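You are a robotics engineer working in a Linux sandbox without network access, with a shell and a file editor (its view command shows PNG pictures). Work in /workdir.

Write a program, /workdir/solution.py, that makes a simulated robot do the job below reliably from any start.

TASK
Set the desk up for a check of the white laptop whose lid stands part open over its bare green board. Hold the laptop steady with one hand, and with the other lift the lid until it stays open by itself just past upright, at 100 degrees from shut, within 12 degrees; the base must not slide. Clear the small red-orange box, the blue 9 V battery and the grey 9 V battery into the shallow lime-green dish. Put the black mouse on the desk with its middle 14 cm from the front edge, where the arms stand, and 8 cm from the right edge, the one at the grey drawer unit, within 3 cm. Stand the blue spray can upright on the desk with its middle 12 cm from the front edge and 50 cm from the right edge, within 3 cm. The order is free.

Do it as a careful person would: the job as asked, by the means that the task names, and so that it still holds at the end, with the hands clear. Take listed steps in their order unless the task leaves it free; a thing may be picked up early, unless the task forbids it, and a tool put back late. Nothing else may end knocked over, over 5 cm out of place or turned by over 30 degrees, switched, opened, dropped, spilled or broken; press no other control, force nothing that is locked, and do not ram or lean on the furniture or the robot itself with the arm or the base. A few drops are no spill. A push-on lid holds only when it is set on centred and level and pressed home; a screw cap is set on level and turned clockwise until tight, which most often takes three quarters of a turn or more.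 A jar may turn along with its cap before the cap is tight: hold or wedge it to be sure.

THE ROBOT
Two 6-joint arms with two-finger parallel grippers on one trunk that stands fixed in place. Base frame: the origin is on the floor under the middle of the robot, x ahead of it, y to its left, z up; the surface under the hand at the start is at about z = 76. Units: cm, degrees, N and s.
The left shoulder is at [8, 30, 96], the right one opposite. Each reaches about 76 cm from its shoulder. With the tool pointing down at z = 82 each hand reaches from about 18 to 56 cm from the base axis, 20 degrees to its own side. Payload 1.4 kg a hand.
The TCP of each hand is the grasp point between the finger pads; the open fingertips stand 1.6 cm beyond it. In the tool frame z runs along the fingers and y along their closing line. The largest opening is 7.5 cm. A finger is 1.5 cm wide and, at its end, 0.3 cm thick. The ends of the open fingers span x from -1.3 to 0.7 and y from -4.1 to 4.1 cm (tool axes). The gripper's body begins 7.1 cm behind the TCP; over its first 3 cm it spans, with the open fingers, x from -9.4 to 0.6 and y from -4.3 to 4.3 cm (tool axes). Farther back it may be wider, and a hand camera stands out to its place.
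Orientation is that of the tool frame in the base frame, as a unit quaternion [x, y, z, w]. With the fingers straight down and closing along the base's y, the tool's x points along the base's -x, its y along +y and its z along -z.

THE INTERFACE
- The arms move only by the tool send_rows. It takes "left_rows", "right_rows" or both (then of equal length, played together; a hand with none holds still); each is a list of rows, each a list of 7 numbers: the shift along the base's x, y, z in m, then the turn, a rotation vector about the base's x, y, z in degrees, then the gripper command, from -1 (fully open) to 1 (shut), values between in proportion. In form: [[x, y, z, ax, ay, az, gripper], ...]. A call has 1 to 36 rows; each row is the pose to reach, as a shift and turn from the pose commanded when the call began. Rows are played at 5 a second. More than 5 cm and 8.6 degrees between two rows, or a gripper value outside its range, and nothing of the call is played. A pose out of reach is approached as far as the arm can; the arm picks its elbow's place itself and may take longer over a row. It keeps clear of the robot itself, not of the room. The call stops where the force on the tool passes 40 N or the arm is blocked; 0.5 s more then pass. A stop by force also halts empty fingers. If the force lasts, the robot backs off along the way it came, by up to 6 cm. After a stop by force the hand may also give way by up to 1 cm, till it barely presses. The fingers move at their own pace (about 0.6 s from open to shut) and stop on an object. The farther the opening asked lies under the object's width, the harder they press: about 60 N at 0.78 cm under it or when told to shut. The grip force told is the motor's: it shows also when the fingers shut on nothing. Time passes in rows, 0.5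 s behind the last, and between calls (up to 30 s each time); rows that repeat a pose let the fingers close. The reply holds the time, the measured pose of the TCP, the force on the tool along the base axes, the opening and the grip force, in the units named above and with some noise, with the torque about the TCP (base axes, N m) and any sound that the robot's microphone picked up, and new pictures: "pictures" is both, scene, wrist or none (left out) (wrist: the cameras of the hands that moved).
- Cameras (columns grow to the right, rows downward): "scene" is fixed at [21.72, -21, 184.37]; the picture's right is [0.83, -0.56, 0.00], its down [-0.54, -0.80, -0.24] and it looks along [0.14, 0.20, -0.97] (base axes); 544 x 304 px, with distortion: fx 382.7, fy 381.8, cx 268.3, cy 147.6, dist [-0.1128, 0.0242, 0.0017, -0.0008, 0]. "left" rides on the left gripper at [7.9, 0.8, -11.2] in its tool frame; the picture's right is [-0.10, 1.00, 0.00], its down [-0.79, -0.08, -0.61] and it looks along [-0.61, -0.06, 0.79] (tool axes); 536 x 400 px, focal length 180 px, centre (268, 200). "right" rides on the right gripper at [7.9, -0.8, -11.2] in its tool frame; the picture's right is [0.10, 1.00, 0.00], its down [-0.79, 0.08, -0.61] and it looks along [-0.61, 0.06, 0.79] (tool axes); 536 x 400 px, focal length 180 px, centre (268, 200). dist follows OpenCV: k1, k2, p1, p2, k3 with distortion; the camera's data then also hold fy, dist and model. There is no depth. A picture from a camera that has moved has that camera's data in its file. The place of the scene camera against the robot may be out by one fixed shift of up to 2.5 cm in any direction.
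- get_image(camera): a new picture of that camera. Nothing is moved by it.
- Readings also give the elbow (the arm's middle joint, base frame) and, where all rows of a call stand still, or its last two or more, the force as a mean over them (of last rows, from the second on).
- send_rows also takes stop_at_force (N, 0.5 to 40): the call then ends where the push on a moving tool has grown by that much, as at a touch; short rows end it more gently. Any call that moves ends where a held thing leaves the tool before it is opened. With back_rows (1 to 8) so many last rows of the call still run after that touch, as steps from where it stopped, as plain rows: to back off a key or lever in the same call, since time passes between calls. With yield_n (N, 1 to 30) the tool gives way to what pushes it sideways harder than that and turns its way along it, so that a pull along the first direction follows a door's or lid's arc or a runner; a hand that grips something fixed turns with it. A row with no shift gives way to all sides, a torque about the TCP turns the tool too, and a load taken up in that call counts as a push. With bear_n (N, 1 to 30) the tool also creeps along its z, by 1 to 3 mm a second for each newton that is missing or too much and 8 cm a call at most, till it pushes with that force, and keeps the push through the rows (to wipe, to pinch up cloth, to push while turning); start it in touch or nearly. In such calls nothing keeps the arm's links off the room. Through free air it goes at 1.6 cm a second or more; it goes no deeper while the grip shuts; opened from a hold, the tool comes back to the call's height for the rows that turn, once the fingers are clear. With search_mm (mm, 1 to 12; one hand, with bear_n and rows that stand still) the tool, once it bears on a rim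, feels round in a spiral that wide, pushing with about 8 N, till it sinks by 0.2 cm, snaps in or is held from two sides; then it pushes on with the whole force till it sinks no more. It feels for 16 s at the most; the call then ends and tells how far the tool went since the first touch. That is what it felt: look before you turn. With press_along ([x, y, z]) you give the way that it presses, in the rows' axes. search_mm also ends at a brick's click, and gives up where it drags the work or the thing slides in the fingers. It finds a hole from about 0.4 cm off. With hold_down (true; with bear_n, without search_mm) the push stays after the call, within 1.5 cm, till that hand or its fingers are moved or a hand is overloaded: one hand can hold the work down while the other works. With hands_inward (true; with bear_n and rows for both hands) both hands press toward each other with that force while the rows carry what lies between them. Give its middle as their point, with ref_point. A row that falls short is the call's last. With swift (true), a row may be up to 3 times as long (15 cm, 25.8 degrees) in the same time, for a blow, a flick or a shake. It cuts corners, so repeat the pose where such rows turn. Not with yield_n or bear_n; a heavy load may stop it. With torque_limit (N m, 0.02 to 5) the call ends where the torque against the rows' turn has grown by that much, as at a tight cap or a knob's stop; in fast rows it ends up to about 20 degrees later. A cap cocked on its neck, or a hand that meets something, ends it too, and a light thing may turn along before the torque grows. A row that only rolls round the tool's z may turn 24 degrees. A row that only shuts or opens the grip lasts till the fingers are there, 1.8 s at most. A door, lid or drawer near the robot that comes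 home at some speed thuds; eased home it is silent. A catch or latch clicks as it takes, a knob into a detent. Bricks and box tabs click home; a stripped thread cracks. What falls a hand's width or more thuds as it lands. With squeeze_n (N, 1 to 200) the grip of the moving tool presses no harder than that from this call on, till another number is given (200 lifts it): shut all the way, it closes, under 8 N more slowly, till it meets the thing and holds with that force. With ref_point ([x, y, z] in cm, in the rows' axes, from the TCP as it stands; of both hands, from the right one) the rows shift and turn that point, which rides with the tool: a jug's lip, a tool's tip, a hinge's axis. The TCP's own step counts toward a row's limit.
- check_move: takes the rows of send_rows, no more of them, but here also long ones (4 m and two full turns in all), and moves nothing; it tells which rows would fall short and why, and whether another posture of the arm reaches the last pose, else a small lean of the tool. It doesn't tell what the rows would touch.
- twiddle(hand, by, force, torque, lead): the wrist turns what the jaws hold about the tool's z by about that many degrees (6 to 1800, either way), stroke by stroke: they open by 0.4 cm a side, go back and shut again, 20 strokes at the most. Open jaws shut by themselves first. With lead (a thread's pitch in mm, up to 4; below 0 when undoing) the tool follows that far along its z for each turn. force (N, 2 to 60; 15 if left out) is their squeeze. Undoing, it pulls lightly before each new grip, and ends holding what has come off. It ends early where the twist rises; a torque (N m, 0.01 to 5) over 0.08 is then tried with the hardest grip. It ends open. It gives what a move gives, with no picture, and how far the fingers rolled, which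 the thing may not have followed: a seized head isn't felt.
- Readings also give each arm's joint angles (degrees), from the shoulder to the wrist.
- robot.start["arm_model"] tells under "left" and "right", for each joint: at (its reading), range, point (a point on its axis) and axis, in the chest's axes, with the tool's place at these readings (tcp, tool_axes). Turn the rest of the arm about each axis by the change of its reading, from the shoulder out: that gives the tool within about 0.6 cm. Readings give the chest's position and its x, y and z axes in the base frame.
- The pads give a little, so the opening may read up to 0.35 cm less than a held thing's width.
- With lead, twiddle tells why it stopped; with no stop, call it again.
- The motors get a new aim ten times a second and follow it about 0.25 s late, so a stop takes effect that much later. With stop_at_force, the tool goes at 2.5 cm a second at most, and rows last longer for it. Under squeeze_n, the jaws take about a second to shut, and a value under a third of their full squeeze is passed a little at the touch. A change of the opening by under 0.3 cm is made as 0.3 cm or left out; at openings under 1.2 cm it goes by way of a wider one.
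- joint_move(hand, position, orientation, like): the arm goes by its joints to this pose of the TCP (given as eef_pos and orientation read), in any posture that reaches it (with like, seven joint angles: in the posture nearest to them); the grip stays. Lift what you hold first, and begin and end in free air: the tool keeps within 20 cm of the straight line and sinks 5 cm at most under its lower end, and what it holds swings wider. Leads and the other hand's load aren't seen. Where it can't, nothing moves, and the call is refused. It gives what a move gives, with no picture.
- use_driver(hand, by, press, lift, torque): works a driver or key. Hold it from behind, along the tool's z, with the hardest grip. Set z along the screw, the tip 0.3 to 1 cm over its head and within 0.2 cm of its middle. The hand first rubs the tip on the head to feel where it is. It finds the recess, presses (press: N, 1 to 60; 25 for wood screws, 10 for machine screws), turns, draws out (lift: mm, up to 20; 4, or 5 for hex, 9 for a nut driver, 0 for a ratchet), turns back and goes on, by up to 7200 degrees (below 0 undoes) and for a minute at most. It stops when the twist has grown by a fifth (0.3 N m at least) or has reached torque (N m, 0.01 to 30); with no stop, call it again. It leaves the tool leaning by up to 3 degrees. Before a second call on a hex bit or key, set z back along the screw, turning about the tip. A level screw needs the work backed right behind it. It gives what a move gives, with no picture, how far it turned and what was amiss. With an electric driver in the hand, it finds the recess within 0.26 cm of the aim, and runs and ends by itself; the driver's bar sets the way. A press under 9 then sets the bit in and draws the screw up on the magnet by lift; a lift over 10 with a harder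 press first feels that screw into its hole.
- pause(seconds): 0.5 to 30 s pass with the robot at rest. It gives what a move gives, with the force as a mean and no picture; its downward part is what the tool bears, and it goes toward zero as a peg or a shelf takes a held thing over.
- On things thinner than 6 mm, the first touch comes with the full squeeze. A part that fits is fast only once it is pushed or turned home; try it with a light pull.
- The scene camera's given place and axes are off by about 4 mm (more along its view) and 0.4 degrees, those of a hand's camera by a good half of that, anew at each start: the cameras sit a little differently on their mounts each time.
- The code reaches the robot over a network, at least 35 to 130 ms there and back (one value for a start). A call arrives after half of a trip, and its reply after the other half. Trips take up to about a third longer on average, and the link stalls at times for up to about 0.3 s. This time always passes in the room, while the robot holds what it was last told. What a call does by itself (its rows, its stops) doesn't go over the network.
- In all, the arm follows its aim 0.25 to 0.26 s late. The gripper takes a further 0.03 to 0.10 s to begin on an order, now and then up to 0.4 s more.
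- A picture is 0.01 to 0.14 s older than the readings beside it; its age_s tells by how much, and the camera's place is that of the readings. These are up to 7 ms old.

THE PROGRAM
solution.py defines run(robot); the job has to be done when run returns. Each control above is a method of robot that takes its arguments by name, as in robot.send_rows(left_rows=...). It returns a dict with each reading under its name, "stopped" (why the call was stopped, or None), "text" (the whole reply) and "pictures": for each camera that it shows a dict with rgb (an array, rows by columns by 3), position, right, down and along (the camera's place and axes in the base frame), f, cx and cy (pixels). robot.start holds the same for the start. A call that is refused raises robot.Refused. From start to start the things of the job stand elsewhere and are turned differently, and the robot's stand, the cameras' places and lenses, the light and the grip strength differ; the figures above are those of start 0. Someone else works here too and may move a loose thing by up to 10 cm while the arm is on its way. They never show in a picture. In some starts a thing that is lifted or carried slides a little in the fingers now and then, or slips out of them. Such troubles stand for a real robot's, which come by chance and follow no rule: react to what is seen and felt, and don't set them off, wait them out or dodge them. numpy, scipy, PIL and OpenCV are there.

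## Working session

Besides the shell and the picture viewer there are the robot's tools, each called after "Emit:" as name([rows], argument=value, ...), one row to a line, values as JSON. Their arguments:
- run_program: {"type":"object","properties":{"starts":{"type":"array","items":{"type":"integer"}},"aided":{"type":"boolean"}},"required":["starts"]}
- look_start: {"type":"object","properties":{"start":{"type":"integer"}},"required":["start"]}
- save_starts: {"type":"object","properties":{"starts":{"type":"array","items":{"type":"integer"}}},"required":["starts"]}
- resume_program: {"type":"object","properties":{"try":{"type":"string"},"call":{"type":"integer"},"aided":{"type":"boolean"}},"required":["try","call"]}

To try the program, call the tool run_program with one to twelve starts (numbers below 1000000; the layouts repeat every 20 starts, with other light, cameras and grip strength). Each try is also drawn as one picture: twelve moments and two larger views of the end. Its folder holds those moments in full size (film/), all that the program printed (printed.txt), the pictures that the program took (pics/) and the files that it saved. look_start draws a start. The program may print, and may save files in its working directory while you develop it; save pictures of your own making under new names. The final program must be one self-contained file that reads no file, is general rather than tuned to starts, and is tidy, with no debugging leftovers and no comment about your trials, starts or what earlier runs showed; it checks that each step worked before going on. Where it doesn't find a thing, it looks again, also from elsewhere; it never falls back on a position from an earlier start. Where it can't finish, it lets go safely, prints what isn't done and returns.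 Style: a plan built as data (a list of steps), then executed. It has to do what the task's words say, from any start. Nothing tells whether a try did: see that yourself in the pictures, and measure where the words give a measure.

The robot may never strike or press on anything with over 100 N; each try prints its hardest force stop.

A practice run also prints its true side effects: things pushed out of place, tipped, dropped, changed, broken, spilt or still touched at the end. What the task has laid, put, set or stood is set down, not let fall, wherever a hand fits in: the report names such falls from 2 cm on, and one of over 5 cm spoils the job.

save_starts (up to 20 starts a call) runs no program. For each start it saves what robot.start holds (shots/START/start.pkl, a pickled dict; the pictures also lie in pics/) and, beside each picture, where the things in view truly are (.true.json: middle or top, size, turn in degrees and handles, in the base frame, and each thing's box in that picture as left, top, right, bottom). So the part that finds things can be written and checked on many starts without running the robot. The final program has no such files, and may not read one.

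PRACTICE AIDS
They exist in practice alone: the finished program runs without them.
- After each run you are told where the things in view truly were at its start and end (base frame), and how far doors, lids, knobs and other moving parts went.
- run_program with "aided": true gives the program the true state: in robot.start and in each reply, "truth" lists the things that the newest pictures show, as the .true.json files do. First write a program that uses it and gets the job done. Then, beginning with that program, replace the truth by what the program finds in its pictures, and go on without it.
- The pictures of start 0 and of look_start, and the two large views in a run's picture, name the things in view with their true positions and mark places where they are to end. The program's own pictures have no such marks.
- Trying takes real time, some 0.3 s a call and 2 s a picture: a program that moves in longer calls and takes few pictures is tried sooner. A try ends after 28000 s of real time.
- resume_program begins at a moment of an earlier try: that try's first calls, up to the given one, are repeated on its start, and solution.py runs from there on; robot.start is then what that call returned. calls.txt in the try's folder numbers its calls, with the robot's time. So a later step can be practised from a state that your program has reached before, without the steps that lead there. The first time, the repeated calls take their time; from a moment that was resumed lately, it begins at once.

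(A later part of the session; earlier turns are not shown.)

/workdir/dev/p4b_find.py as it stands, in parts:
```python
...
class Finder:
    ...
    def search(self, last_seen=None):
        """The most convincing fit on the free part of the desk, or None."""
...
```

Emit:
run_program(starts=[9,11,13,14,16,17,18,19,21,35], aided=true)

```text
start 9: the program ran to its end; ended at 306 s after 197 calls; force stops 0; side effects: none; picture: runs/019_start9/film.png
truly, at the start (base frame, cm): opened laptop middle [56.7, -14.3, 76.9], turned -100.0 degrees; laptop lid middle [61.1, -15.1, 85.7], turned to 55.0 degrees (shut 0.0, open 130.0); wireless mouse middle [29.0, -17.0, 77.5], turned -90.0 degrees; bare desk edge top [32.5, 36.0, 76.0], turned -90.0 degrees; small orange box middle [43.0, 14.5, 77.2], turned 102.0 degrees; green parts dish middle [27.5, -6.4, 76.9], turned 7.0 degrees; 9 V battery middle [45.6, 4.1, 78.4], turned -22.0 degrees; 9 V battery middle [37.6, -19.8, 78.4], turned -69.0 degrees; contact cleaner can middle [49.3, 23.7, 81.3], turned -106.0 degrees; spray button middle [49.2, 24.9, 87.7], slid to -0.0 (shut 0.0, open 0.2); touchpad bracket middle [59.8, 40.2, 76.2], turned -94.0 degrees; old toothbrush middle [61.0, 20.7, 77.3], turned 37.0 degrees; keyboard ribbon middle [66.8, 26.5, 77.2], its own corners [[61.8, 27.8, 76.5], [61.8, 25.4, 76.9], [71.8, 25.1, 77.0], [72.0, 27.5, 77.0]], 100% lying open; laptop fan middle [54.9, -4.8, 77.2], turned to 0.0 degrees (shut 0.0, open 360.0); woven work mat middle [72.3, 25.0, 76.1], turned -92.0 degrees; laptop top case middle [73.3, 27.9, 76.8], turned -93.0 degrees
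truly, at the end (base frame, cm): opened laptop middle [56.7, -14.2, 76.9], turned -100.0 degrees; laptop lid middle [67.2, -16.2, 87.1], turned to 97.1 degrees (shut 0.0, open 130.0); wireless mouse middle [34.1, -26.5, 77.5], turned -90.0 degrees; bare desk edge top [32.5, 36.0, 76.0], turned -90.0 degrees; small orange box middle [31.3, -5.9, 77.6], turned -169.0 degrees; green parts dish middle [27.5, -6.4, 76.9], turned 7.0 degrees; 9 V battery middle [23.7, -6.8, 78.8], turned -150.0 degrees; 9 V battery middle [27.8, -6.5, 78.8], turned -65.0 degrees; contact cleaner can middle [32.3, 16.1, 81.3], turned -110.0 degrees; spray button middle [32.3, 17.3, 87.7], slid to -0.0 (shut 0.0, open 0.2); touchpad bracket middle [59.8, 40.2, 76.2], turned -94.0 degrees; old toothbrush middle [61.0, 20.7, 77.3], turned 37.0 degrees
truly, parts that move: laptop lid turns from 0 (shut) to 130 (open) degrees: 55 at the start, 54.8 to 97.1 on the way, 97.1 at the end; spray button slides from 0 (shut) to 2 (open) mm: -0 at the start, -0 to -0 on the way, -0 at the end; laptop fan turns from 0 (shut) to 360 (open) degrees: 0 at the start, 0 to 0 on the way, 0 at the end; tape roll turns from 0 (shut) to 360 (open) degrees: -0 at the start, -0 to -0 on the way, -0 at the end
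END [197 t=306.0] real 409s

start 11: the program ran to its end; ended at 304 s after 185 calls; force stops 0; side effects: none; picture: runs/019_start11/film.png
truly, at the start (base frame, cm): opened laptop middle [56.7, -9.3, 76.9], turned -100.0 degrees; laptop lid middle [61.1, -10.1, 85.7], turned to 55.0 degrees (shut 0.0, open 130.0); wireless mouse middle [23.4, -19.5, 77.5], turned -145.0 degrees; bare desk edge top [32.5, 41.0, 76.0], turned -90.0 degrees; small orange box middle [44.1, 17.4, 77.2], turned -162.0 degrees; green parts dish middle [34.3, 0.2, 76.9], turned 76.0 degrees; 9 V battery middle [35.8, 12.1, 78.4], turned -83.0 degrees; 9 V battery middle [35.6, -11.3, 78.4], turned 43.0 degrees; contact cleaner can middle [48.5, 26.1, 81.3], turned -11.0 degrees; spray button middle [47.3, 25.9, 87.7], slid to -0.0 (shut 0.0, open 0.2); old toothbrush middle [61.0, 25.7, 77.3], turned 37.0 degrees; touchpad bracket middle [59.8, 45.2, 76.2], turned -94.0 degrees; keyboard ribbon middle [66.8, 31.5, 77.2], its own corners [[61.8, 32.8, 76.5], [61.8, 30.4, 76.9], [71.8, 30.1, 77.0], [72.0, 32.5, 77.0]], 100% lying open; woven work mat middle [72.3, 30.0, 76.1], turned -92.0 degrees; laptop top case middle [73.3, 32.9, 76.8], turned -93.0 degrees; laptop fan middle [54.9, 0.2, 77.2], turned to 0.0 degrees (shut 0.0, open 360.0)
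truly, at the end (base frame, cm): opened laptop middle [56.6, -9.2, 76.9], turned -100.0 degrees; laptop lid middle [67.5, -11.2, 87.0], turned to 99.0 degrees (shut 0.0, open 130.0); wireless mouse middle [34.2, -21.4, 77.5], turned -145.0 degrees; bare desk edge top [32.5, 41.0, 76.0], turned -90.0 degrees; small orange box middle [33.4, -3.4, 77.6], turned 70.0 degrees; green parts dish middle [34.3, 0.2, 76.9], turned 76.0 degrees; 9 V battery middle [35.7, 4.0, 78.8], turned -97.0 degrees; 9 V battery middle [34.6, 0.7, 78.8], turned 71.0 degrees; contact cleaner can middle [32.8, 20.2, 81.3], turned -6.0 degrees; spray button middle [31.6, 19.9, 87.7], slid to -0.0 (shut 0.0, open 0.2); old toothbrush middle [61.0, 25.7, 77.3], turned 37.0 degrees; touchpad bracket middle [59.8, 45.2, 76.2], turned -94.0 degrees; keyboard ribbon middle [66.8, 31.5, 77.2], its own corners [[61.8, 32.8, 76.5], [61.8, 30.4, 76.9], [71.8, 30.1, 77.0], [72.0, 32.5, 77.0]], 100% lying open
truly, parts that move: laptop lid turns from 0 (shut) to 130 (open) degrees: 55 at the start, 54.8 to 99 on the way, 99 at the end; spray button slides from 0 (shut) to 2 (open) mm: -0 at the start, -0 to -0 on the way, -0 at the end; laptop fan turns from 0 (shut) to 360 (open) degrees: 0 at the start, 0 to 0 on the way, 0 at the end; top grey unit drawer slides from 0 (shut) to 365 (open) mm: 0 at the start, 0 to 0 on the way, 0 at the end; tape roll turns from 0 (shut) to 360 (open) degrees: -0 at the start, -0 to -0 on the way, -0 at the end
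END [185 t=303.2] real 395s

start 13: the program ran to its end; ended at 296 s after 178 calls; force stops 0; side effects: none; picture: runs/019_start13/film.png
truly, at the start (base frame, cm): opened laptop middle [56.7, -14.3, 76.9], turned -100.0 degrees; laptop lid middle [61.1, -15.1, 85.7], turned to 55.0 degrees (shut 0.0, open 130.0); wireless mouse middle [23.5, -18.5, 77.5], turned 168.0 degrees; bare desk edge top [32.5, 36.0, 76.0], turned -90.0 degrees; small orange box middle [30.9, 15.5, 77.2], turned -104.0 degrees; green parts dish middle [33.2, 1.7, 76.9], turned 125.0 degrees; 9 V battery middle [45.6, 14.6, 78.4], turned -55.0 degrees; 9 V battery middle [38.2, -11.8, 78.4], turned 56.0 degrees; contact cleaner can middle [47.3, 21.7, 81.3], turned -162.0 degrees; spray button middle [48.3, 22.5, 87.7], slid to -0.0 (shut 0.0, open 0.2); touchpad bracket middle [59.8, 40.2, 76.2], turned -94.0 degrees; old toothbrush middle [61.0, 20.7, 77.3], turned 37.0 degrees; keyboard ribbon middle [66.8, 26.5, 77.2], its own corners [[61.8, 27.8, 76.5], [61.8, 25.4, 76.9], [71.8, 25.1, 77.0], [72.0, 27.5, 77.0]], 100% lying open; laptop fan middle [54.9, -4.8, 77.2], turned to 0.0 degrees (shut 0.0, open 360.0); woven work mat middle [72.3, 25.0, 76.1], turned -92.0 degrees; laptop top case middle [73.3, 27.9, 76.8], turned -93.0 degrees
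truly, at the end (base frame, cm): opened laptop middle [56.7, -14.2, 76.9], turned -100.0 degrees; laptop lid middle [67.3, -16.1, 87.1], turned to 97.0 degrees (shut 0.0, open 130.0); wireless mouse middle [33.8, -26.1, 77.5], turned 168.0 degrees; bare desk edge top [32.5, 36.0, 76.0], turned -90.0 degrees; small orange box middle [30.9, 4.9, 77.6], turned -61.0 degrees; green parts dish middle [33.2, 1.7, 76.9], turned 125.0 degrees; 9 V battery middle [35.1, -1.5, 78.8], turned -51.0 degrees; 9 V battery middle [32.9, 2.0, 78.8], turned 129.0 degrees; contact cleaner can middle [31.8, 15.3, 81.3], turned -171.0 degrees; spray button middle [32.9, 15.9, 87.7], slid to -0.0 (shut 0.0, open 0.2); touchpad bracket middle [59.8, 40.2, 76.2], turned -94.0 degrees; old toothbrush middle [61.0, 20.7, 77.3], turned 37.0 degrees; laptop fan middle [54.9, -4.7, 77.2], turned to 0.0 degrees (shut 0.0, open 360.0)
truly, parts that move: laptop lid turns from 0 (shut) to 130 (open) degrees: 55 at the start, 54.8 to 97 on the way, 97 at the end; spray button slides from 0 (shut) to 2 (open) mm: -0 at the start, -0 to -0 on the way, -0 at the end; laptop fan turns from 0 (shut) to 360 (open) degrees: 0 at the start, 0 to 0 on the way, 0 at the end; tape roll turns from 0 (shut) to 360 (open) degrees: -0 at the start, -0 to -0 on the way, -0 at the end
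END [178 t=295.6] real 387s

start 14: the program ran to its end; ended at 313 s after 197 calls; force stops 0; side effects: none; picture: runs/019_start14/film.png
truly, at the start (base frame, cm): opened laptop middle [51.7, -9.3, 76.9], turned -100.0 degrees; laptop lid middle [56.1, -10.1, 85.7], turned to 55.0 degrees (shut 0.0, open 130.0); wireless mouse middle [21.8, -10.1, 77.5], turned -68.0 degrees; small orange box middle [33.4, 21.7, 77.2], turned -37.0 degrees; green parts dish middle [25.8, 5.1, 76.9], turned -22.0 degrees; 9 V battery middle [39.2, 27.3, 78.4], turned 106.0 degrees; 9 V battery middle [29.1, -13.5, 78.4], turned 98.0 degrees; contact cleaner can middle [43.3, 21.6, 81.3], turned 21.0 degrees; spray button middle [42.4, 20.8, 87.7], slid to -0.0 (shut 0.0, open 0.2); old toothbrush middle [56.0, 25.7, 77.3], turned 37.0 degrees; touchpad bracket middle [54.8, 45.2, 76.2], turned -94.0 degrees; keyboard ribbon middle [61.8, 31.5, 77.2], its own corners [[56.8, 32.8, 76.5], [56.8, 30.4, 76.9], [66.8, 30.1, 77.0], [67.0, 32.5, 77.0]], 100% lying open; woven work mat middle [67.3, 30.0, 76.1], turned -92.0 degrees; laptop top case middle [68.3, 32.9, 76.8], turned -93.0 degrees; red precision screwdriver middle [64.1, 17.9, 76.9], turned 86.0 degrees; laptop fan middle [49.9, 0.2, 77.2], turned to 0.0 degrees (shut 0.0, open 360.0)
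truly, at the end (base frame, cm): opened laptop middle [51.7, -9.3, 76.9], turned -100.0 degrees; laptop lid middle [62.4, -11.2, 87.1], turned to 98.4 degrees (shut 0.0, open 130.0); wireless mouse middle [30.0, -21.3, 77.5], turned -68.0 degrees; bare desk edge top [27.5, 41.0, 76.0], turned -90.0 degrees; small orange box middle [29.6, 3.0, 77.6], turned -127.0 degrees; green parts dish middle [25.8, 5.1, 76.9], turned -22.0 degrees; 9 V battery middle [22.2, 5.9, 78.8], turned -21.0 degrees; 9 V battery middle [26.5, 7.3, 78.8], turned 70.0 degrees; contact cleaner can middle [27.3, 20.8, 81.3], turned 21.0 degrees; spray button middle [26.4, 20.0, 87.7], slid to -0.0 (shut 0.0, open 0.2); touchpad bracket middle [54.8, 45.2, 76.2], turned -94.0 degrees; old toothbrush middle [56.0, 25.7, 77.3], turned 37.0 degrees; keyboard ribbon middle [61.8, 31.5, 77.2], its own corners [[56.8, 32.8, 76.5], [56.8, 30.4, 76.9], [66.8, 30.1, 77.0], [67.0, 32.5, 77.0]], 100% lying open; dead cell bin middle [71.0, -49.0, 100.2], turned -90.0 degrees; top grey unit drawer middle [64.4, -59.0, 85.4], slid to 0.0 (shut 0.0, open 36.5); woven work mat middle [67.3, 30.0, 76.1], turned -92.0 degrees
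truly, parts that move: laptop lid turns from 0 (shut) to 130 (open) degrees: 55 at the start, 54.8 to 98.4 on the way, 98.4 at the end; spray button slides from 0 (shut) to 2 (open) mm: -0 at the start, -0 to -0 on the way, -0 at the end; laptop fan turns from 0 (shut) to 360 (open) degrees: 0 at the start, 0 to 0 on the way, 0 at the end; top grey unit drawer slides from 0 (shut) to 365 (open) mm: 0 at the start, 0 to 0 on the way, 0 at the end; second grey unit drawer slides from 0 (shut) to 365 (open) mm: 0 at the start, 0 to 0 on the way, 0 at the end; tape roll turns from 0 (shut) to 360 (open) degrees: -0 at the start, -0 to -0 on the way, -0 at the end
END [197 t=312.8] real 427s

start 16: the program ran to its end; ended at 299 s after 192 calls; force stops 0; side effects: none; picture: runs/019_start16/film.png
truly, at the start (base frame, cm): opened laptop middle [56.7, -14.3, 76.9], turned -100.0 degrees; laptop lid middle [61.1, -15.1, 85.7], turned to 55.0 degrees (shut 0.0, open 130.0); wireless mouse middle [24.7, -25.7, 77.5], turned 57.0 degrees; bare desk edge top [32.5, 36.0, 76.0], turned -90.0 degrees; small orange box middle [36.7, 20.7, 77.2], turned 45.0 degrees; green parts dish middle [33.6, -3.6, 76.9], turned 142.0 degrees; 9 V battery middle [44.2, 9.7, 78.4], turned 158.0 degrees; 9 V battery middle [42.3, -25.4, 78.4], turned 83.0 degrees; contact cleaner can middle [47.9, 22.5, 81.3], turned 22.0 degrees; spray button middle [47.0, 21.7, 87.7], slid to -0.0 (shut 0.0, open 0.2); touchpad bracket middle [59.8, 40.2, 76.2], turned -94.0 degrees; old toothbrush middle [61.0, 20.7, 77.3], turned 37.0 degrees; keyboard ribbon middle [66.8, 26.5, 77.2], its own corners [[61.8, 27.8, 76.5], [61.8, 25.4, 76.9], [71.8, 25.1, 77.0], [72.0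, 27.5, 77.0]], 100% lying open; laptop fan middle [54.9, -4.8, 77.2], turned to 0.0 degrees (shut 0.0, open 360.0); woven work mat middle [72.3, 25.0, 76.1], turned -92.0 degrees; laptop top case middle [73.3, 27.9, 76.8], turned -93.0 degrees
truly, at the end (base frame, cm): opened laptop middle [56.7, -14.2, 76.9], turned -100.0 degrees; laptop lid middle [67.4, -16.2, 87.1], turned to 97.9 degrees (shut 0.0, open 130.0); wireless mouse middle [34.1, -26.2, 77.5], turned 56.0 degrees; bare desk edge top [32.5, 36.0, 76.0], turned -90.0 degrees; small orange box middle [35.7, -5.8, 77.6], turned 39.0 degrees; green parts dish middle [33.6, -3.6, 76.9], turned 142.0 degrees; 9 V battery middle [31.1, -2.5, 78.8], turned 141.0 degrees; 9 V battery middle [33.5, -0.4, 78.8], turned 151.0 degrees; contact cleaner can middle [31.9, 16.0, 81.3], turned 29.0 degrees; spray button middle [31.1, 15.1, 87.7], slid to -0.0 (shut 0.0, open 0.2); touchpad bracket middle [59.8, 40.2, 76.2], turned -94.0 degrees; old toothbrush middle [61.0, 20.7, 77.3], turned 37.0 degrees; keyboard ribbon middle [66.8, 26.5, 77.2], its own corners [[61.8, 27.8, 76.5], [61.8, 25.4, 76.9], [71.8, 25.1, 77.0], [72.0, 27.5, 77.0]], 100% lying open; laptop fan middle [54.9, -4.7, 77.2], turned to -0.0 degrees (shut 0.0, open 360.0)
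truly, parts that move: laptop lid turns from 0 (shut) to 130 (open) degrees: 55 at the start, 54.8 to 97.9 on the way, 97.9 at the end; spray button slides from 0 (shut) to 2 (open) mm: -0 at the start, -0 to -0 on the way, -0 at the end; laptop fan turns from 0 (shut) to 360 (open) degrees: 0 at the start, 0 to 0 on the way, -0 at the end; tape roll turns from 0 (shut) to 360 (open) degrees: -0 at the start, -0 to -0 on the way, -0 at the end
END [192 t=299.0] real 407s

start 17: the program ran to its end; ended at 324 s after 207 calls; force stops 0; side effects: none; picture: runs/019_start17/film.png
truly, at the start (base frame, cm): opened laptop middle [56.7, -9.3, 76.9], turned -100.0 degrees; laptop lid middle [61.1, -10.1, 85.7], turned to 55.0 degrees (shut 0.0, open 130.0); wireless mouse middle [36.0, -13.7, 77.5], turned -39.0 degrees; bare desk edge top [32.5, 41.0, 76.0], turned -90.0 degrees; small orange box middle [37.0, 21.4, 77.2], turned -37.0 degrees; green parts dish middle [25.4, 1.0, 76.9], turned 84.0 degrees; 9 V battery middle [51.2, 13.4, 78.4], turned -59.0 degrees; 9 V battery middle [42.3, -10.8, 78.4], turned -86.0 degrees; contact cleaner can middle [48.9, 24.1, 81.3], turned -6.0 degrees; spray button middle [47.7, 23.8, 87.7], slid to -0.0 (shut 0.0, open 0.2); old toothbrush middle [61.0, 25.7, 77.3], turned 37.0 degrees; touchpad bracket middle [59.8, 45.2, 76.2], turned -94.0 degrees; keyboard ribbon middle [66.8, 31.5, 77.2], its own corners [[61.8, 32.8, 76.5], [61.8, 30.4, 76.9], [71.8, 30.1, 77.0], [72.0, 32.5, 77.0]], 100% lying open; woven work mat middle [72.3, 30.0, 76.1], turned -92.0 degrees; laptop fan middle [54.9, 0.2, 77.2], turned to 0.0 degrees (shut 0.0, open 360.0); laptop top case middle [73.3, 32.9, 76.8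], turned -93.0 degrees
truly, at the end (base frame, cm): opened laptop middle [56.6, -9.2, 76.9], turned -100.0 degrees; laptop lid middle [67.3, -11.2, 87.1], turned to 97.8 degrees (shut 0.0, open 130.0); wireless mouse middle [33.5, -21.3, 77.5], turned -45.0 degrees; bare desk edge top [32.5, 41.0, 76.0], turned -90.0 degrees; small orange box middle [26.7, 4.2, 77.6], turned -6.0 degrees; green parts dish middle [26.0, 1.1, 76.9], turned 84.0 degrees; 9 V battery middle [26.5, -2.1, 78.8], turned 171.0 degrees; 9 V battery middle [25.9, 1.1, 78.8], turned -10.0 degrees; contact cleaner can middle [32.2, 20.9, 81.3], turned -6.0 degrees; spray button middle [31.0, 20.6, 87.7], slid to -0.0 (shut 0.0, open 0.2); old toothbrush middle [61.0, 25.7, 77.3], turned 37.0 degrees; touchpad bracket middle [59.8, 45.2, 76.2], turned -94.0 degrees; keyboard ribbon middle [66.8, 31.5, 77.2], its own corners [[61.8, 32.8, 76.5], [61.8, 30.4, 76.9], [71.8, 30.1, 77.0], [72.0, 32.5, 77.0]], 100% lying open
truly, parts that move: laptop lid turns from 0 (shut) to 130 (open) degrees: 55 at the start, 54.8 to 97.8 on the way, 97.8 at the end; spray button slides from 0 (shut) to 2 (open) mm: -0 at the start, -0 to -0 on the way, -0 at the end; laptop fan turns from 0 (shut) to 360 (open) degrees: 0 at the start, 0 to 0 on the way, -0 at the end; top grey unit drawer slides from 0 (shut) to 365 (open) mm: 0 at the start, 0 to 0 on the way, 0 at the end; tape roll turns from 0 (shut) to 360 (open) degrees: -0 at the start, -0 to -0 on the way, -0 at the end
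END [207 t=323.8] real 432s

start 18: the program ran to its end; ended at 306 s after 197 calls; force stops 0; side effects: none; picture: runs/019_start18/film.png
truly, at the start (base frame, cm): opened laptop middle [56.7, -14.3, 76.9], turned -100.0 degrees; laptop lid middle [61.1, -15.1, 85.7], turned to 55.0 degrees (shut 0.0, open 130.0); wireless mouse middle [29.3, -15.9, 77.5], turned 133.0 degrees; bare desk edge top [32.5, 36.0, 76.0], turned -90.0 degrees; small orange box middle [28.2, 11.2, 77.2], turned 34.0 degrees; green parts dish middle [33.6, -3.7, 76.9], turned -9.0 degrees; 9 V battery middle [43.5, 14.9, 78.4], turned -42.0 degrees; 9 V battery middle [25.1, -23.1, 78.4], turned -60.0 degrees; contact cleaner can middle [46.8, 22.3, 81.3], turned 145.0 degrees; spray button middle [48.0, 22.0, 87.7], slid to -0.0 (shut 0.0, open 0.2); touchpad bracket middle [59.8, 40.2, 76.2], turned -94.0 degrees; old toothbrush middle [61.0, 20.7, 77.3], turned 37.0 degrees; keyboard ribbon middle [66.8, 26.5, 77.2], its own corners [[61.8, 27.8, 76.5], [61.8, 25.4, 76.9], [71.8, 25.1, 77.0], [72.0, 27.5, 77.0]], 100% lying open; laptop fan middle [54.9, -4.8, 77.2], turned to 0.0 degrees (shut 0.0, open 360.0); woven work mat middle [72.3, 25.0, 76.1], turned -92.0 degrees; laptop top case middle [73.3, 27.9, 76.8], turned -93.0 degrees
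truly, at the end (base frame, cm): opened laptop middle [56.7, -14.2, 76.9], turned -100.0 degrees; laptop lid middle [67.4, -16.2, 87.1], turned to 98.1 degrees (shut 0.0, open 130.0); wireless mouse middle [34.8, -26.1, 77.5], turned 132.0 degrees; bare desk edge top [32.5, 36.0, 76.0], turned -90.0 degrees; small orange box middle [37.8, -4.5, 77.6], turned -8.0 degrees; green parts dish middle [33.6, -3.7, 76.9], turned -9.0 degrees; 9 V battery middle [30.0, -3.6, 78.8], turned -14.0 degrees; 9 V battery middle [34.0, -3.9, 78.8], turned 180.0 degrees; contact cleaner can middle [32.7, 15.2, 81.3], turned 144.0 degrees; spray button middle [33.9, 14.9, 87.7], slid to -0.0 (shut 0.0, open 0.2); touchpad bracket middle [59.8, 40.2, 76.2], turned -94.0 degrees; old toothbrush middle [61.0, 20.7, 77.3], turned 37.0 degrees; keyboard ribbon middle [66.8, 26.5, 77.2], its own corners [[61.8, 27.8, 76.5], [61.8, 25.4, 76.9], [71.8, 25.1, 77.0], [72.0, 27.5, 77.0]], 100% lying open
truly, parts that move: laptop lid turns from 0 (shut) to 130 (open) degrees: 55 at the start, 54.8 to 98.1 on the way, 98.1 at the end; spray button slides from 0 (shut) to 2 (open) mm: -0 at the start, -0 to -0 on the way, -0 at the end; laptop fan turns from 0 (shut) to 360 (open) degrees: 0 at the start, 0 to 0 on the way, -0 at the end; tape roll turns from 0 (shut) to 360 (open) degrees: -0 at the start, -0 to -0 on the way, -0 at the end
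END [197 t=306.1] real 420s

start 19: the program ran to its end; ended at 310 s after 185 calls; force stops 0; side effects: none; picture: runs/019_start19/film.png
truly, at the start (base frame, cm): opened laptop middle [56.7, -9.3, 76.9], turned -100.0 degrees; laptop lid middle [61.1, -10.1, 85.7], turned to 55.0 degrees (shut 0.0, open 130.0); wireless mouse middle [23.5, -21.4, 77.5], turned -135.0 degrees; bare desk edge top [32.5, 41.0, 76.0], turned -90.0 degrees; small orange box middle [43.4, 28.8, 77.2], turned 160.0 degrees; green parts dish middle [27.0, 4.7, 76.9], turned 171.0 degrees; 9 V battery middle [45.5, 14.2, 78.4], turned 91.0 degrees; 9 V battery middle [27.4, -6.9, 78.4], turned -172.0 degrees; contact cleaner can middle [49.0, 25.6, 81.3], turned -11.0 degrees; spray button middle [47.8, 25.4, 87.7], slid to -0.0 (shut 0.0, open 0.2); old toothbrush middle [61.0, 25.7, 77.3], turned 37.0 degrees; touchpad bracket middle [59.8, 45.2, 76.2], turned -94.0 degrees; keyboard ribbon middle [66.8, 31.5, 77.2], its own corners [[61.8, 32.8, 76.5], [61.8, 30.4, 76.9], [71.8, 30.1, 77.0], [72.0, 32.5, 77.0]], 100% lying open; woven work mat middle [72.3, 30.0, 76.1], turned -92.0 degrees; laptop fan middle [54.9, 0.2, 77.2], turned to 0.0 degrees (shut 0.0, open 360.0); laptop top case middle [73.3, 32.9, 76.8], turned -93.0 degrees
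truly, at the end (base frame, cm): opened laptop middle [56.6, -9.2, 76.9], turned -100.0 degrees; laptop lid middle [67.1, -11.2, 87.1], turned to 96.5 degrees (shut 0.0, open 130.0); wireless mouse middle [33.9, -21.1, 77.5], turned -136.0 degrees; bare desk edge top [32.5, 41.0, 76.0], turned -90.0 degrees; small orange box middle [27.0, 4.8, 77.6], turned 175.0 degrees; green parts dish middle [27.0, 4.7, 76.9], turned 171.0 degrees; 9 V battery middle [30.9, 3.8, 78.8], turned 155.0 degrees; 9 V battery middle [23.6, 5.2, 78.8], turned -175.0 degrees; contact cleaner can middle [32.5, 20.5, 81.3], turned -5.0 degrees; spray button middle [31.3, 20.2, 87.7], slid to -0.0 (shut 0.0, open 0.2); old toothbrush middle [61.0, 25.7, 77.3], turned 37.0 degrees; touchpad bracket middle [59.8, 45.2, 76.2], turned -94.0 degrees; keyboard ribbon middle [66.8, 31.5, 77.2], its own corners [[61.8, 32.8, 76.5], [61.8, 30.4, 76.9], [71.8, 30.1, 77.0], [72.0, 32.5, 77.0]], 100% lying open
truly, parts that move: laptop lid turns from 0 (shut) to 130 (open) degrees: 55 at the start, 54.8 to 96.5 on the way, 96.5 at the end; spray button slides from 0 (shut) to 2 (open) mm: -0 at the start, -0 to -0 on the way, -0 at the end; laptop fan turns from 0 (shut) to 360 (open) degrees: 0 at the start, 0 to 0 on the way, -0 at the end; top grey unit drawer slides from 0 (shut) to 365 (open) mm: 0 at the start, 0 to 0 on the way, 0 at the end; tape roll turns from 0 (shut) to 360 (open) degrees: -0 at the start, -0 to -0 on the way, -0 at the end
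END [185 t=309.5] real 420s

start 21: the program ran to its end; ended at 334 s after 217 calls; force stops 0; side effects: none; picture: runs/019_start21/film.png
truly, at the start (base frame, cm): opened laptop middle [61.7, -9.3, 76.9], turned -100.0 degrees; laptop lid middle [66.1, -10.1, 85.7], turned to 55.0 degrees (shut 0.0, open 130.0); wireless mouse middle [29.7, -18.9, 77.5], turned -171.0 degrees; bare desk edge top [37.5, 41.0, 76.0], turned -90.0 degrees; small orange box middle [36.6, 13.8, 77.2], turned -135.0 degrees; green parts dish middle [34.8, 0.8, 76.9], turned -104.0 degrees; 9 V battery middle [59.3, 17.0, 78.4], turned 99.0 degrees; 9 V battery middle [47.0, -4.3, 78.4], turned -114.0 degrees; contact cleaner can middle [52.8, 27.8, 81.3], turned -30.0 degrees; spray button middle [51.6, 28.0, 87.7], slid to -0.0 (shut 0.0, open 0.2); old toothbrush middle [66.0, 25.7, 77.3], turned 37.0 degrees; touchpad bracket middle [64.8, 45.2, 76.2], turned -94.0 degrees; keyboard ribbon middle [71.8, 31.5, 77.2], its own corners [[66.8, 32.8, 76.5], [66.8, 30.4, 76.9], [76.8, 30.1, 77.0], [77.0, 32.5, 77.0]], 100% lying open; laptop fan middle [59.9, 0.2, 77.2], turned to 0.0 degrees (shut 0.0, open 360.0); woven work mat middle [77.3, 30.0, 76.1], turned -92.0 degrees; red precision screwdriver middle [74.1, 17.9, 76.9], turned 86.0 degrees
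truly, at the end (base frame, cm): opened laptop middle [61.6, -9.2, 76.9], turned -100.0 degrees; laptop lid middle [72.2, -11.1, 87.1], turned to 96.9 degrees (shut 0.0, open 130.0); wireless mouse middle [39.1, -21.0, 77.5], turned -171.0 degrees; bare desk edge top [37.5, 41.0, 76.0], turned -90.0 degrees; small orange box middle [34.4, -3.0, 77.6], turned -105.0 degrees; green parts dish middle [34.8, 0.8, 76.9], turned -104.0 degrees; 9 V battery middle [34.8, 1.1, 78.8], turned 70.0 degrees; 9 V battery middle [36.0, 4.8, 78.8], turned -99.0 degrees; contact cleaner can middle [37.5, 20.6, 81.3], turned -36.0 degrees; spray button middle [36.3, 21.0, 87.7], slid to -0.0 (shut 0.0, open 0.2); touchpad bracket middle [64.8, 45.2, 76.2], turned -94.0 degrees; old toothbrush middle [66.0, 25.7, 77.3], turned 37.0 degrees
truly, parts that move: laptop lid turns from 0 (shut) to 130 (open) degrees: 55 at the start, 54.6 to 96.9 on the way, 96.9 at the end; spray button slides from 0 (shut) to 2 (open) mm: -0 at the start, -0 to -0 on the way, -0 at the end; laptop fan turns from 0 (shut) to 360 (open) degrees: 0 at the start, 0 to 0 on the way, 0 at the end; tape roll turns from 0 (shut) to 360 (open) degrees: -0 at the start, -0 to -0 on the way, -0 at the end
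Trouble: the pressing hand finds no firm support
END [217 t=333.8] real 449s

start 35: the program ran to its end; ended at 297 s after 189 calls; force stops 0; side effects: none; picture: runs/019_start35/film.png
truly, at the start (base frame, cm): opened laptop middle [56.7, -14.3, 76.9], turned -100.0 degrees; laptop lid middle [61.1, -15.1, 85.7], turned to 55.0 degrees (shut 0.0, open 130.0); wireless mouse middle [23.6, -10.1, 77.5], turned 9.0 degrees; bare desk edge top [32.5, 36.0, 76.0], turned -90.0 degrees; small orange box middle [42.4, 12.3, 77.2], turned 53.0 degrees; green parts dish middle [31.4, 0.7, 76.9], turned 178.0 degrees; 9 V battery middle [50.1, 4.6, 78.4], turned 39.0 degrees; 9 V battery middle [41.5, -16.2, 78.4], turned -32.0 degrees; contact cleaner can middle [49.1, 17.7, 81.3], turned 63.0 degrees; spray button middle [48.9, 16.5, 87.7], slid to -0.0 (shut 0.0, open 0.2); old toothbrush middle [61.0, 20.7, 77.3], turned 37.0 degrees; touchpad bracket middle [59.8, 40.2, 76.2], turned -94.0 degrees; keyboard ribbon middle [66.8, 26.5, 77.2], its own corners [[61.8, 27.8, 76.5], [61.8, 25.4, 76.9], [71.8, 25.1, 77.0], [72.0, 27.5, 77.0]], 100% lying open; laptop fan middle [54.9, -4.8, 77.2], turned to 0.0 degrees (shut 0.0, open 360.0); woven work mat middle [72.3, 25.0, 76.1], turned -92.0 degrees; laptop top case middle [73.3, 27.9, 76.8], turned -93.0 degrees
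truly, at the end (base frame, cm): opened laptop middle [56.7, -14.3, 76.9], turned -100.0 degrees; laptop lid middle [67.3, -16.2, 87.1], turned to 97.2 degrees (shut 0.0, open 130.0); wireless mouse middle [34.2, -25.5, 77.5], turned -7.0 degrees; bare desk edge top [32.5, 36.0, 76.0], turned -90.0 degrees; small orange box middle [28.1, 0.7, 77.6], turned 173.0 degrees; green parts dish middle [31.4, 0.7, 76.9], turned 178.0 degrees; 9 V battery middle [32.4, 0.7, 78.8], turned 94.0 degrees; 9 V battery middle [35.7, 0.7, 78.8], turned -4.0 degrees; contact cleaner can middle [31.9, 16.8, 81.3], turned 65.0 degrees; spray button middle [31.8, 15.6, 87.7], slid to -0.0 (shut 0.0, open 0.2); touchpad bracket middle [59.8, 40.2, 76.2], turned -94.0 degrees; old toothbrush middle [61.0, 20.7, 77.3], turned 37.0 degrees; keyboard ribbon middle [66.8, 26.5, 77.2], its own corners [[61.8, 27.8, 76.5], [61.8, 25.4, 76.9], [71.8, 25.1, 77.0], [72.0, 27.5, 77.0]], 100% lying open
truly, parts that move: laptop lid turns from 0 (shut) to 130 (open) degrees: 55 at the start, 54.8 to 97.2 on the way, 97.2 at the end; spray button slides from 0 (shut) to 2 (open) mm: -0 at the start, -0 to -0 on the way, -0 at the end; laptop fan turns from 0 (shut) to 360 (open) degrees: 0 at the start, 0 to 0 on the way, -0 at the end; tape roll turns from 0 (shut) to 360 (open) degrees: -0 at the start, -0 to -0 on the way, -0 at the end
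END [189 t=296.7] real 411s
```

```bash
cd /workdir; grep -n "Step: hold" -A 32 runs/019_start21/debug.txt | cut -c1-220 | head -70; for f in runs/019_*; do echo $f; grep -h "MOVED\|MISSING\|look 2\|STOPPED\|SOUND\|ALIGN F" $f/debug.txt | cut -c1-170; grep -h "lower" $f/debug.txt | python3 -c "
import sys,re
for l in sys.stdin:
    m=re.search(r'miss \[(.*?)\]',l); v=list(map(float,m.group(1).split()))
    if abs(v[2])>0.45 or max(abs(v[0]),abs(v[1]))>0.4: print('   ',l.strip()[:200])
"; done
```

```text
138:Step: hold the laptop and lift its lid to 100 degrees
139-[166 t=240.6]   jaws left 0 -> 0.0
140-[167 t=245.0]   jaws right 0 -> 0.0
141-[169 t=252.0]   align [-0.38 -1.61  0.47  0.89  0.6   0.2 ]
142-[169 t=252.0] look 1   0.1s
143-[171 t=254.3] look 1   0.1s
144-[176 t=260.3]   lower left [ 53.8  -5.6  78.6  55.9   0.  -24. ] from [-0.14  0.12] miss [ 0.33 -0.24  1.07 -0.03  0.   -1.22] calls 1 F [ 1.1 -0.2  1. ]
145-[177 t=262.6]   lean [ 53.8  -5.5  78.   55.8   0.5 -23.4] [-3.3  2.2  8.9]
146-[178 t=263.6]   lean [ 53.9  -5.5  78.   56.    0.4 -23.9] [ 0.4 -0.3  7.8]
147-[179 t=264.6]   lean [ 54.   -5.5  78.1  56.    0.1 -24.1] [-1.4  1.1  3.5]
148-[180 t=265.6]   lean [ 54.   -5.7  78.2  55.9   0.  -24.4] [10.1 -5.1  0.4]
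149-[181 t=266.5]   lean [ 54.1  -5.8  78.3  55.9  -0.1 -24.5] [ 0.3 -0.9 -1.8]
150-Trouble: the pressing hand finds no firm support
151-[186 t=276.3]   align [-1.13  1.45 -0.46  0.04 -0.97  0.08]
152-[186 t=276.3] look 3  | lapt 61.6,-10.1 -10 lid 54 (e -0.1,-0.8 0) | dish 35.1,0.0 76 (e 0.3,-0.8 0) | red- 34.5,-3.5 70 (e 0.1,-0.5 -5) | grey 36.0,4.5 80 (e 0.0,-0.3 -1) | mous 39.2,-21.9 10 (e 0.1,-0.9 1) | spra 3
153:Step: hold the laptop and lift its lid to 100 degrees
154-[187 t=279.0]   jaws left 0 -> 0.0
155-[188 t=279.9]   jaws right 0 -> 0.0
156-[190 t=286.9]   align [-0.5  -1.56  0.43  0.83  0.68  0.27]
157-[190 t=286.9] look 1   0.1s
158-[192 t=289.4] look 1   0.1s
159-[194 t=292.4]   lower left [ 53.8  -5.6  78.6  55.9   0.  -24. ] from [-0.1   0.03] miss [ 0.17 -0.07 -0.15  0.14  0.13 -0.09] calls 1 F [-2.4  2.   1.7]
160-[195 t=294.8]   lean [ 53.8  -5.5  77.9  56.4   0.5 -23.5] [-1.5  2.1 12.8]
161-[207 t=315.1]   lean [ 54.   -5.7  78.   56.3   0.1 -23.6] [ 5.6 -1.5  9.5]
162-[208 t=316.1]   lean [ 54.   -5.7  78.1  56.3  -0.  -24. ] [ 5.7 -2.   7.5]
163-[209 t=317.1]   lean [ 54.1  -5.7  78.1  56.3  -0.3 -24.2] [ 7.1 -3.1  3.1]
164-[210 t=318.0]   lean [ 54.1  -5.8  78.1  56.4  -0.3 -24.3] [-10.2   6.6   2.1]
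165-[211 t=319.6]   route right [ 62. -19.  93.  15.  80.  -0.] [ 53. -23.  98.  23.  71.  -0.] [ 47. -25.  97.  26.  58.  -0.] [ 42. -28.  98.  51.  45.  -0.] [ 31. -35. 100.  58.  30.  -0.] 0.1s
166-[217 t=333.8]   align [-1.19  1.43 -0.39 -0.01 -0.97  0.08]
167-[217 t=333.8] look 3  | lapt 61.6,-10.1 -10 lid 98 (e 0.0,-0.9 0) | dish 35.1,0.0 76 (e 0.3,-0.8 0) | red- 34.5,-3.6 70 (e 0.1,-0.6 -5) | grey 36.1,4.3 85 (e 0.1,-0.5 4) | mous 39.2,-21.9 10 (e 0.1,-0.9 1) | spra 37.
168-Done: put the red-orange box into the dish
169-Done: put the blue battery into the dish
170-Done: put the grey battery into the dish
171-Done: stand the mouse 14 cm from the front and 8 cm from the right
172-Done: stand the spray can 12 cm from the front and 50 cm from the right
173-Done: hold the laptop and lift its lid to 100 degrees
174-END [217 t=333.8] real 449s
runs/019_start11
[  5 t=  9.6] look 3  | lapt 56.7,-9.2 -9 lid 55 (e -0.0,0.1 1) | dish 34.5,0.1 75 (e 0.2,-0.1 -1) | spra 48.3,26.2 -171 (e -0.2,0.1 20) | mous 23.4,-19.8 40 (e -0.0,-0.3
[ 16 t= 36.2] look 1  MISSING {'red-orange box'} 0.1s
[ 17 t= 36.2] look 2  | red- 44.4,9.0 30 (e 0.2,0.0 12)  0.4s
    [ 70 t=110.8]   lower right [35.3  3.3 78.5 80.   9.7  0.2] from [0.07 0.08] miss [ 0.04  0.06  0.51 -0.08  0.52 -0.51] calls 1 F [0.4 1.  1.6]
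    [124 t=199.0]   lower right [34.3 -0.3 78.7 70.5 10.   0. ] from [ 0.01 -0.17] miss [ 0.11  0.41  0.49  0.32  0.95 -0.2 ] calls 1 F [ 0.8 -0.1  1.8]
runs/019_start13
[ 18 t= 35.1] look 2  | dish 33.5,1.0 -55 (e 0.3,-0.7 0)  0.1s
runs/019_start14
runs/019_start16
[ 19 t= 34.7] look 1  | dish 33.8,-4.4 -36 (e 0.2,-0.8 2) MISSING {'blue battery'} 0.3s
[ 20 t= 34.7] look 2  | blue 44.3,9.3 -30 (e 0.1,-0.4 -8)  0.6s
    [ 63 t= 93.3]   lower left [ 30.5  -1.5  78.8 -40.5  10.1  -0. ] from [-0.08  0.18] miss [ 0.14 -0.34  0.54 -0.08  1.11 -0.35] calls 1 F [ 0.5 -0.3  1.6]
runs/019_start17
[ 72 t=109.0] look 2  | dish 26.4,2.5 -96 (e 0.4,1.4 -0)  0.1s
[122 t=187.1] look 1  MISSING {'mouse'} 0.1s
[123 t=187.1] look 2  | mous 26.1,-14.8 -40 (e -0.1,0.1 3)  0.3s
runs/019_start18
    [ 28 t= 47.5]   lower right [37.3 -4.6 78.5 -9.8 10.2  0.1] from [ 0.02 -0.12] miss [ 0.24 -0.    0.55 -0.07  0.49  0.33] calls 1 F [-0.5  0.   0.9]
runs/019_start19
runs/019_start21
[123 t=187.5] look 1  MISSING {'blue battery'} 0.1s
[124 t=187.5] look 2  | blue 59.6,16.3 -65 (e 0.3,-0.7 16)  0.3s
    [ 12 t= 29.4]   lower right [36.5 12.9 78.3 45.  20.   0. ] from [-0.09  0.  ] miss [-0.02 -0.06 -0.46  0.09 -0.04 -0.26] calls 2 F [1.8 3.5 0.5]
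    [ 58 t= 90.6]   lower right [35.9  3.3 78.2 80.  10.   0.5] from [-0.04 -0.13] miss [ 0.12  0.07  0.46  0.07  0.64 -0.49] calls 1 F [-0.4  0.3  1.7]
    [176 t=260.3]   lower left [ 53.8  -5.6  78.6  55.9   0.  -24. ] from [-0.14  0.12] miss [ 0.33 -0.24  1.07 -0.03  0.   -1.22] calls 1 F [ 1.1 -0.2  1. ]
runs/019_start35
    [ 29 t= 49.0]   lower left [ 27.8   0.6  78.2  -4.8 -20.1   0.1] from [-0.14 -0.05] miss [ 0.11  0.04  0.49 -0.18  0.79 -0.85] calls 1 F [0.1 0.1 0.8]
runs/019_start9
```

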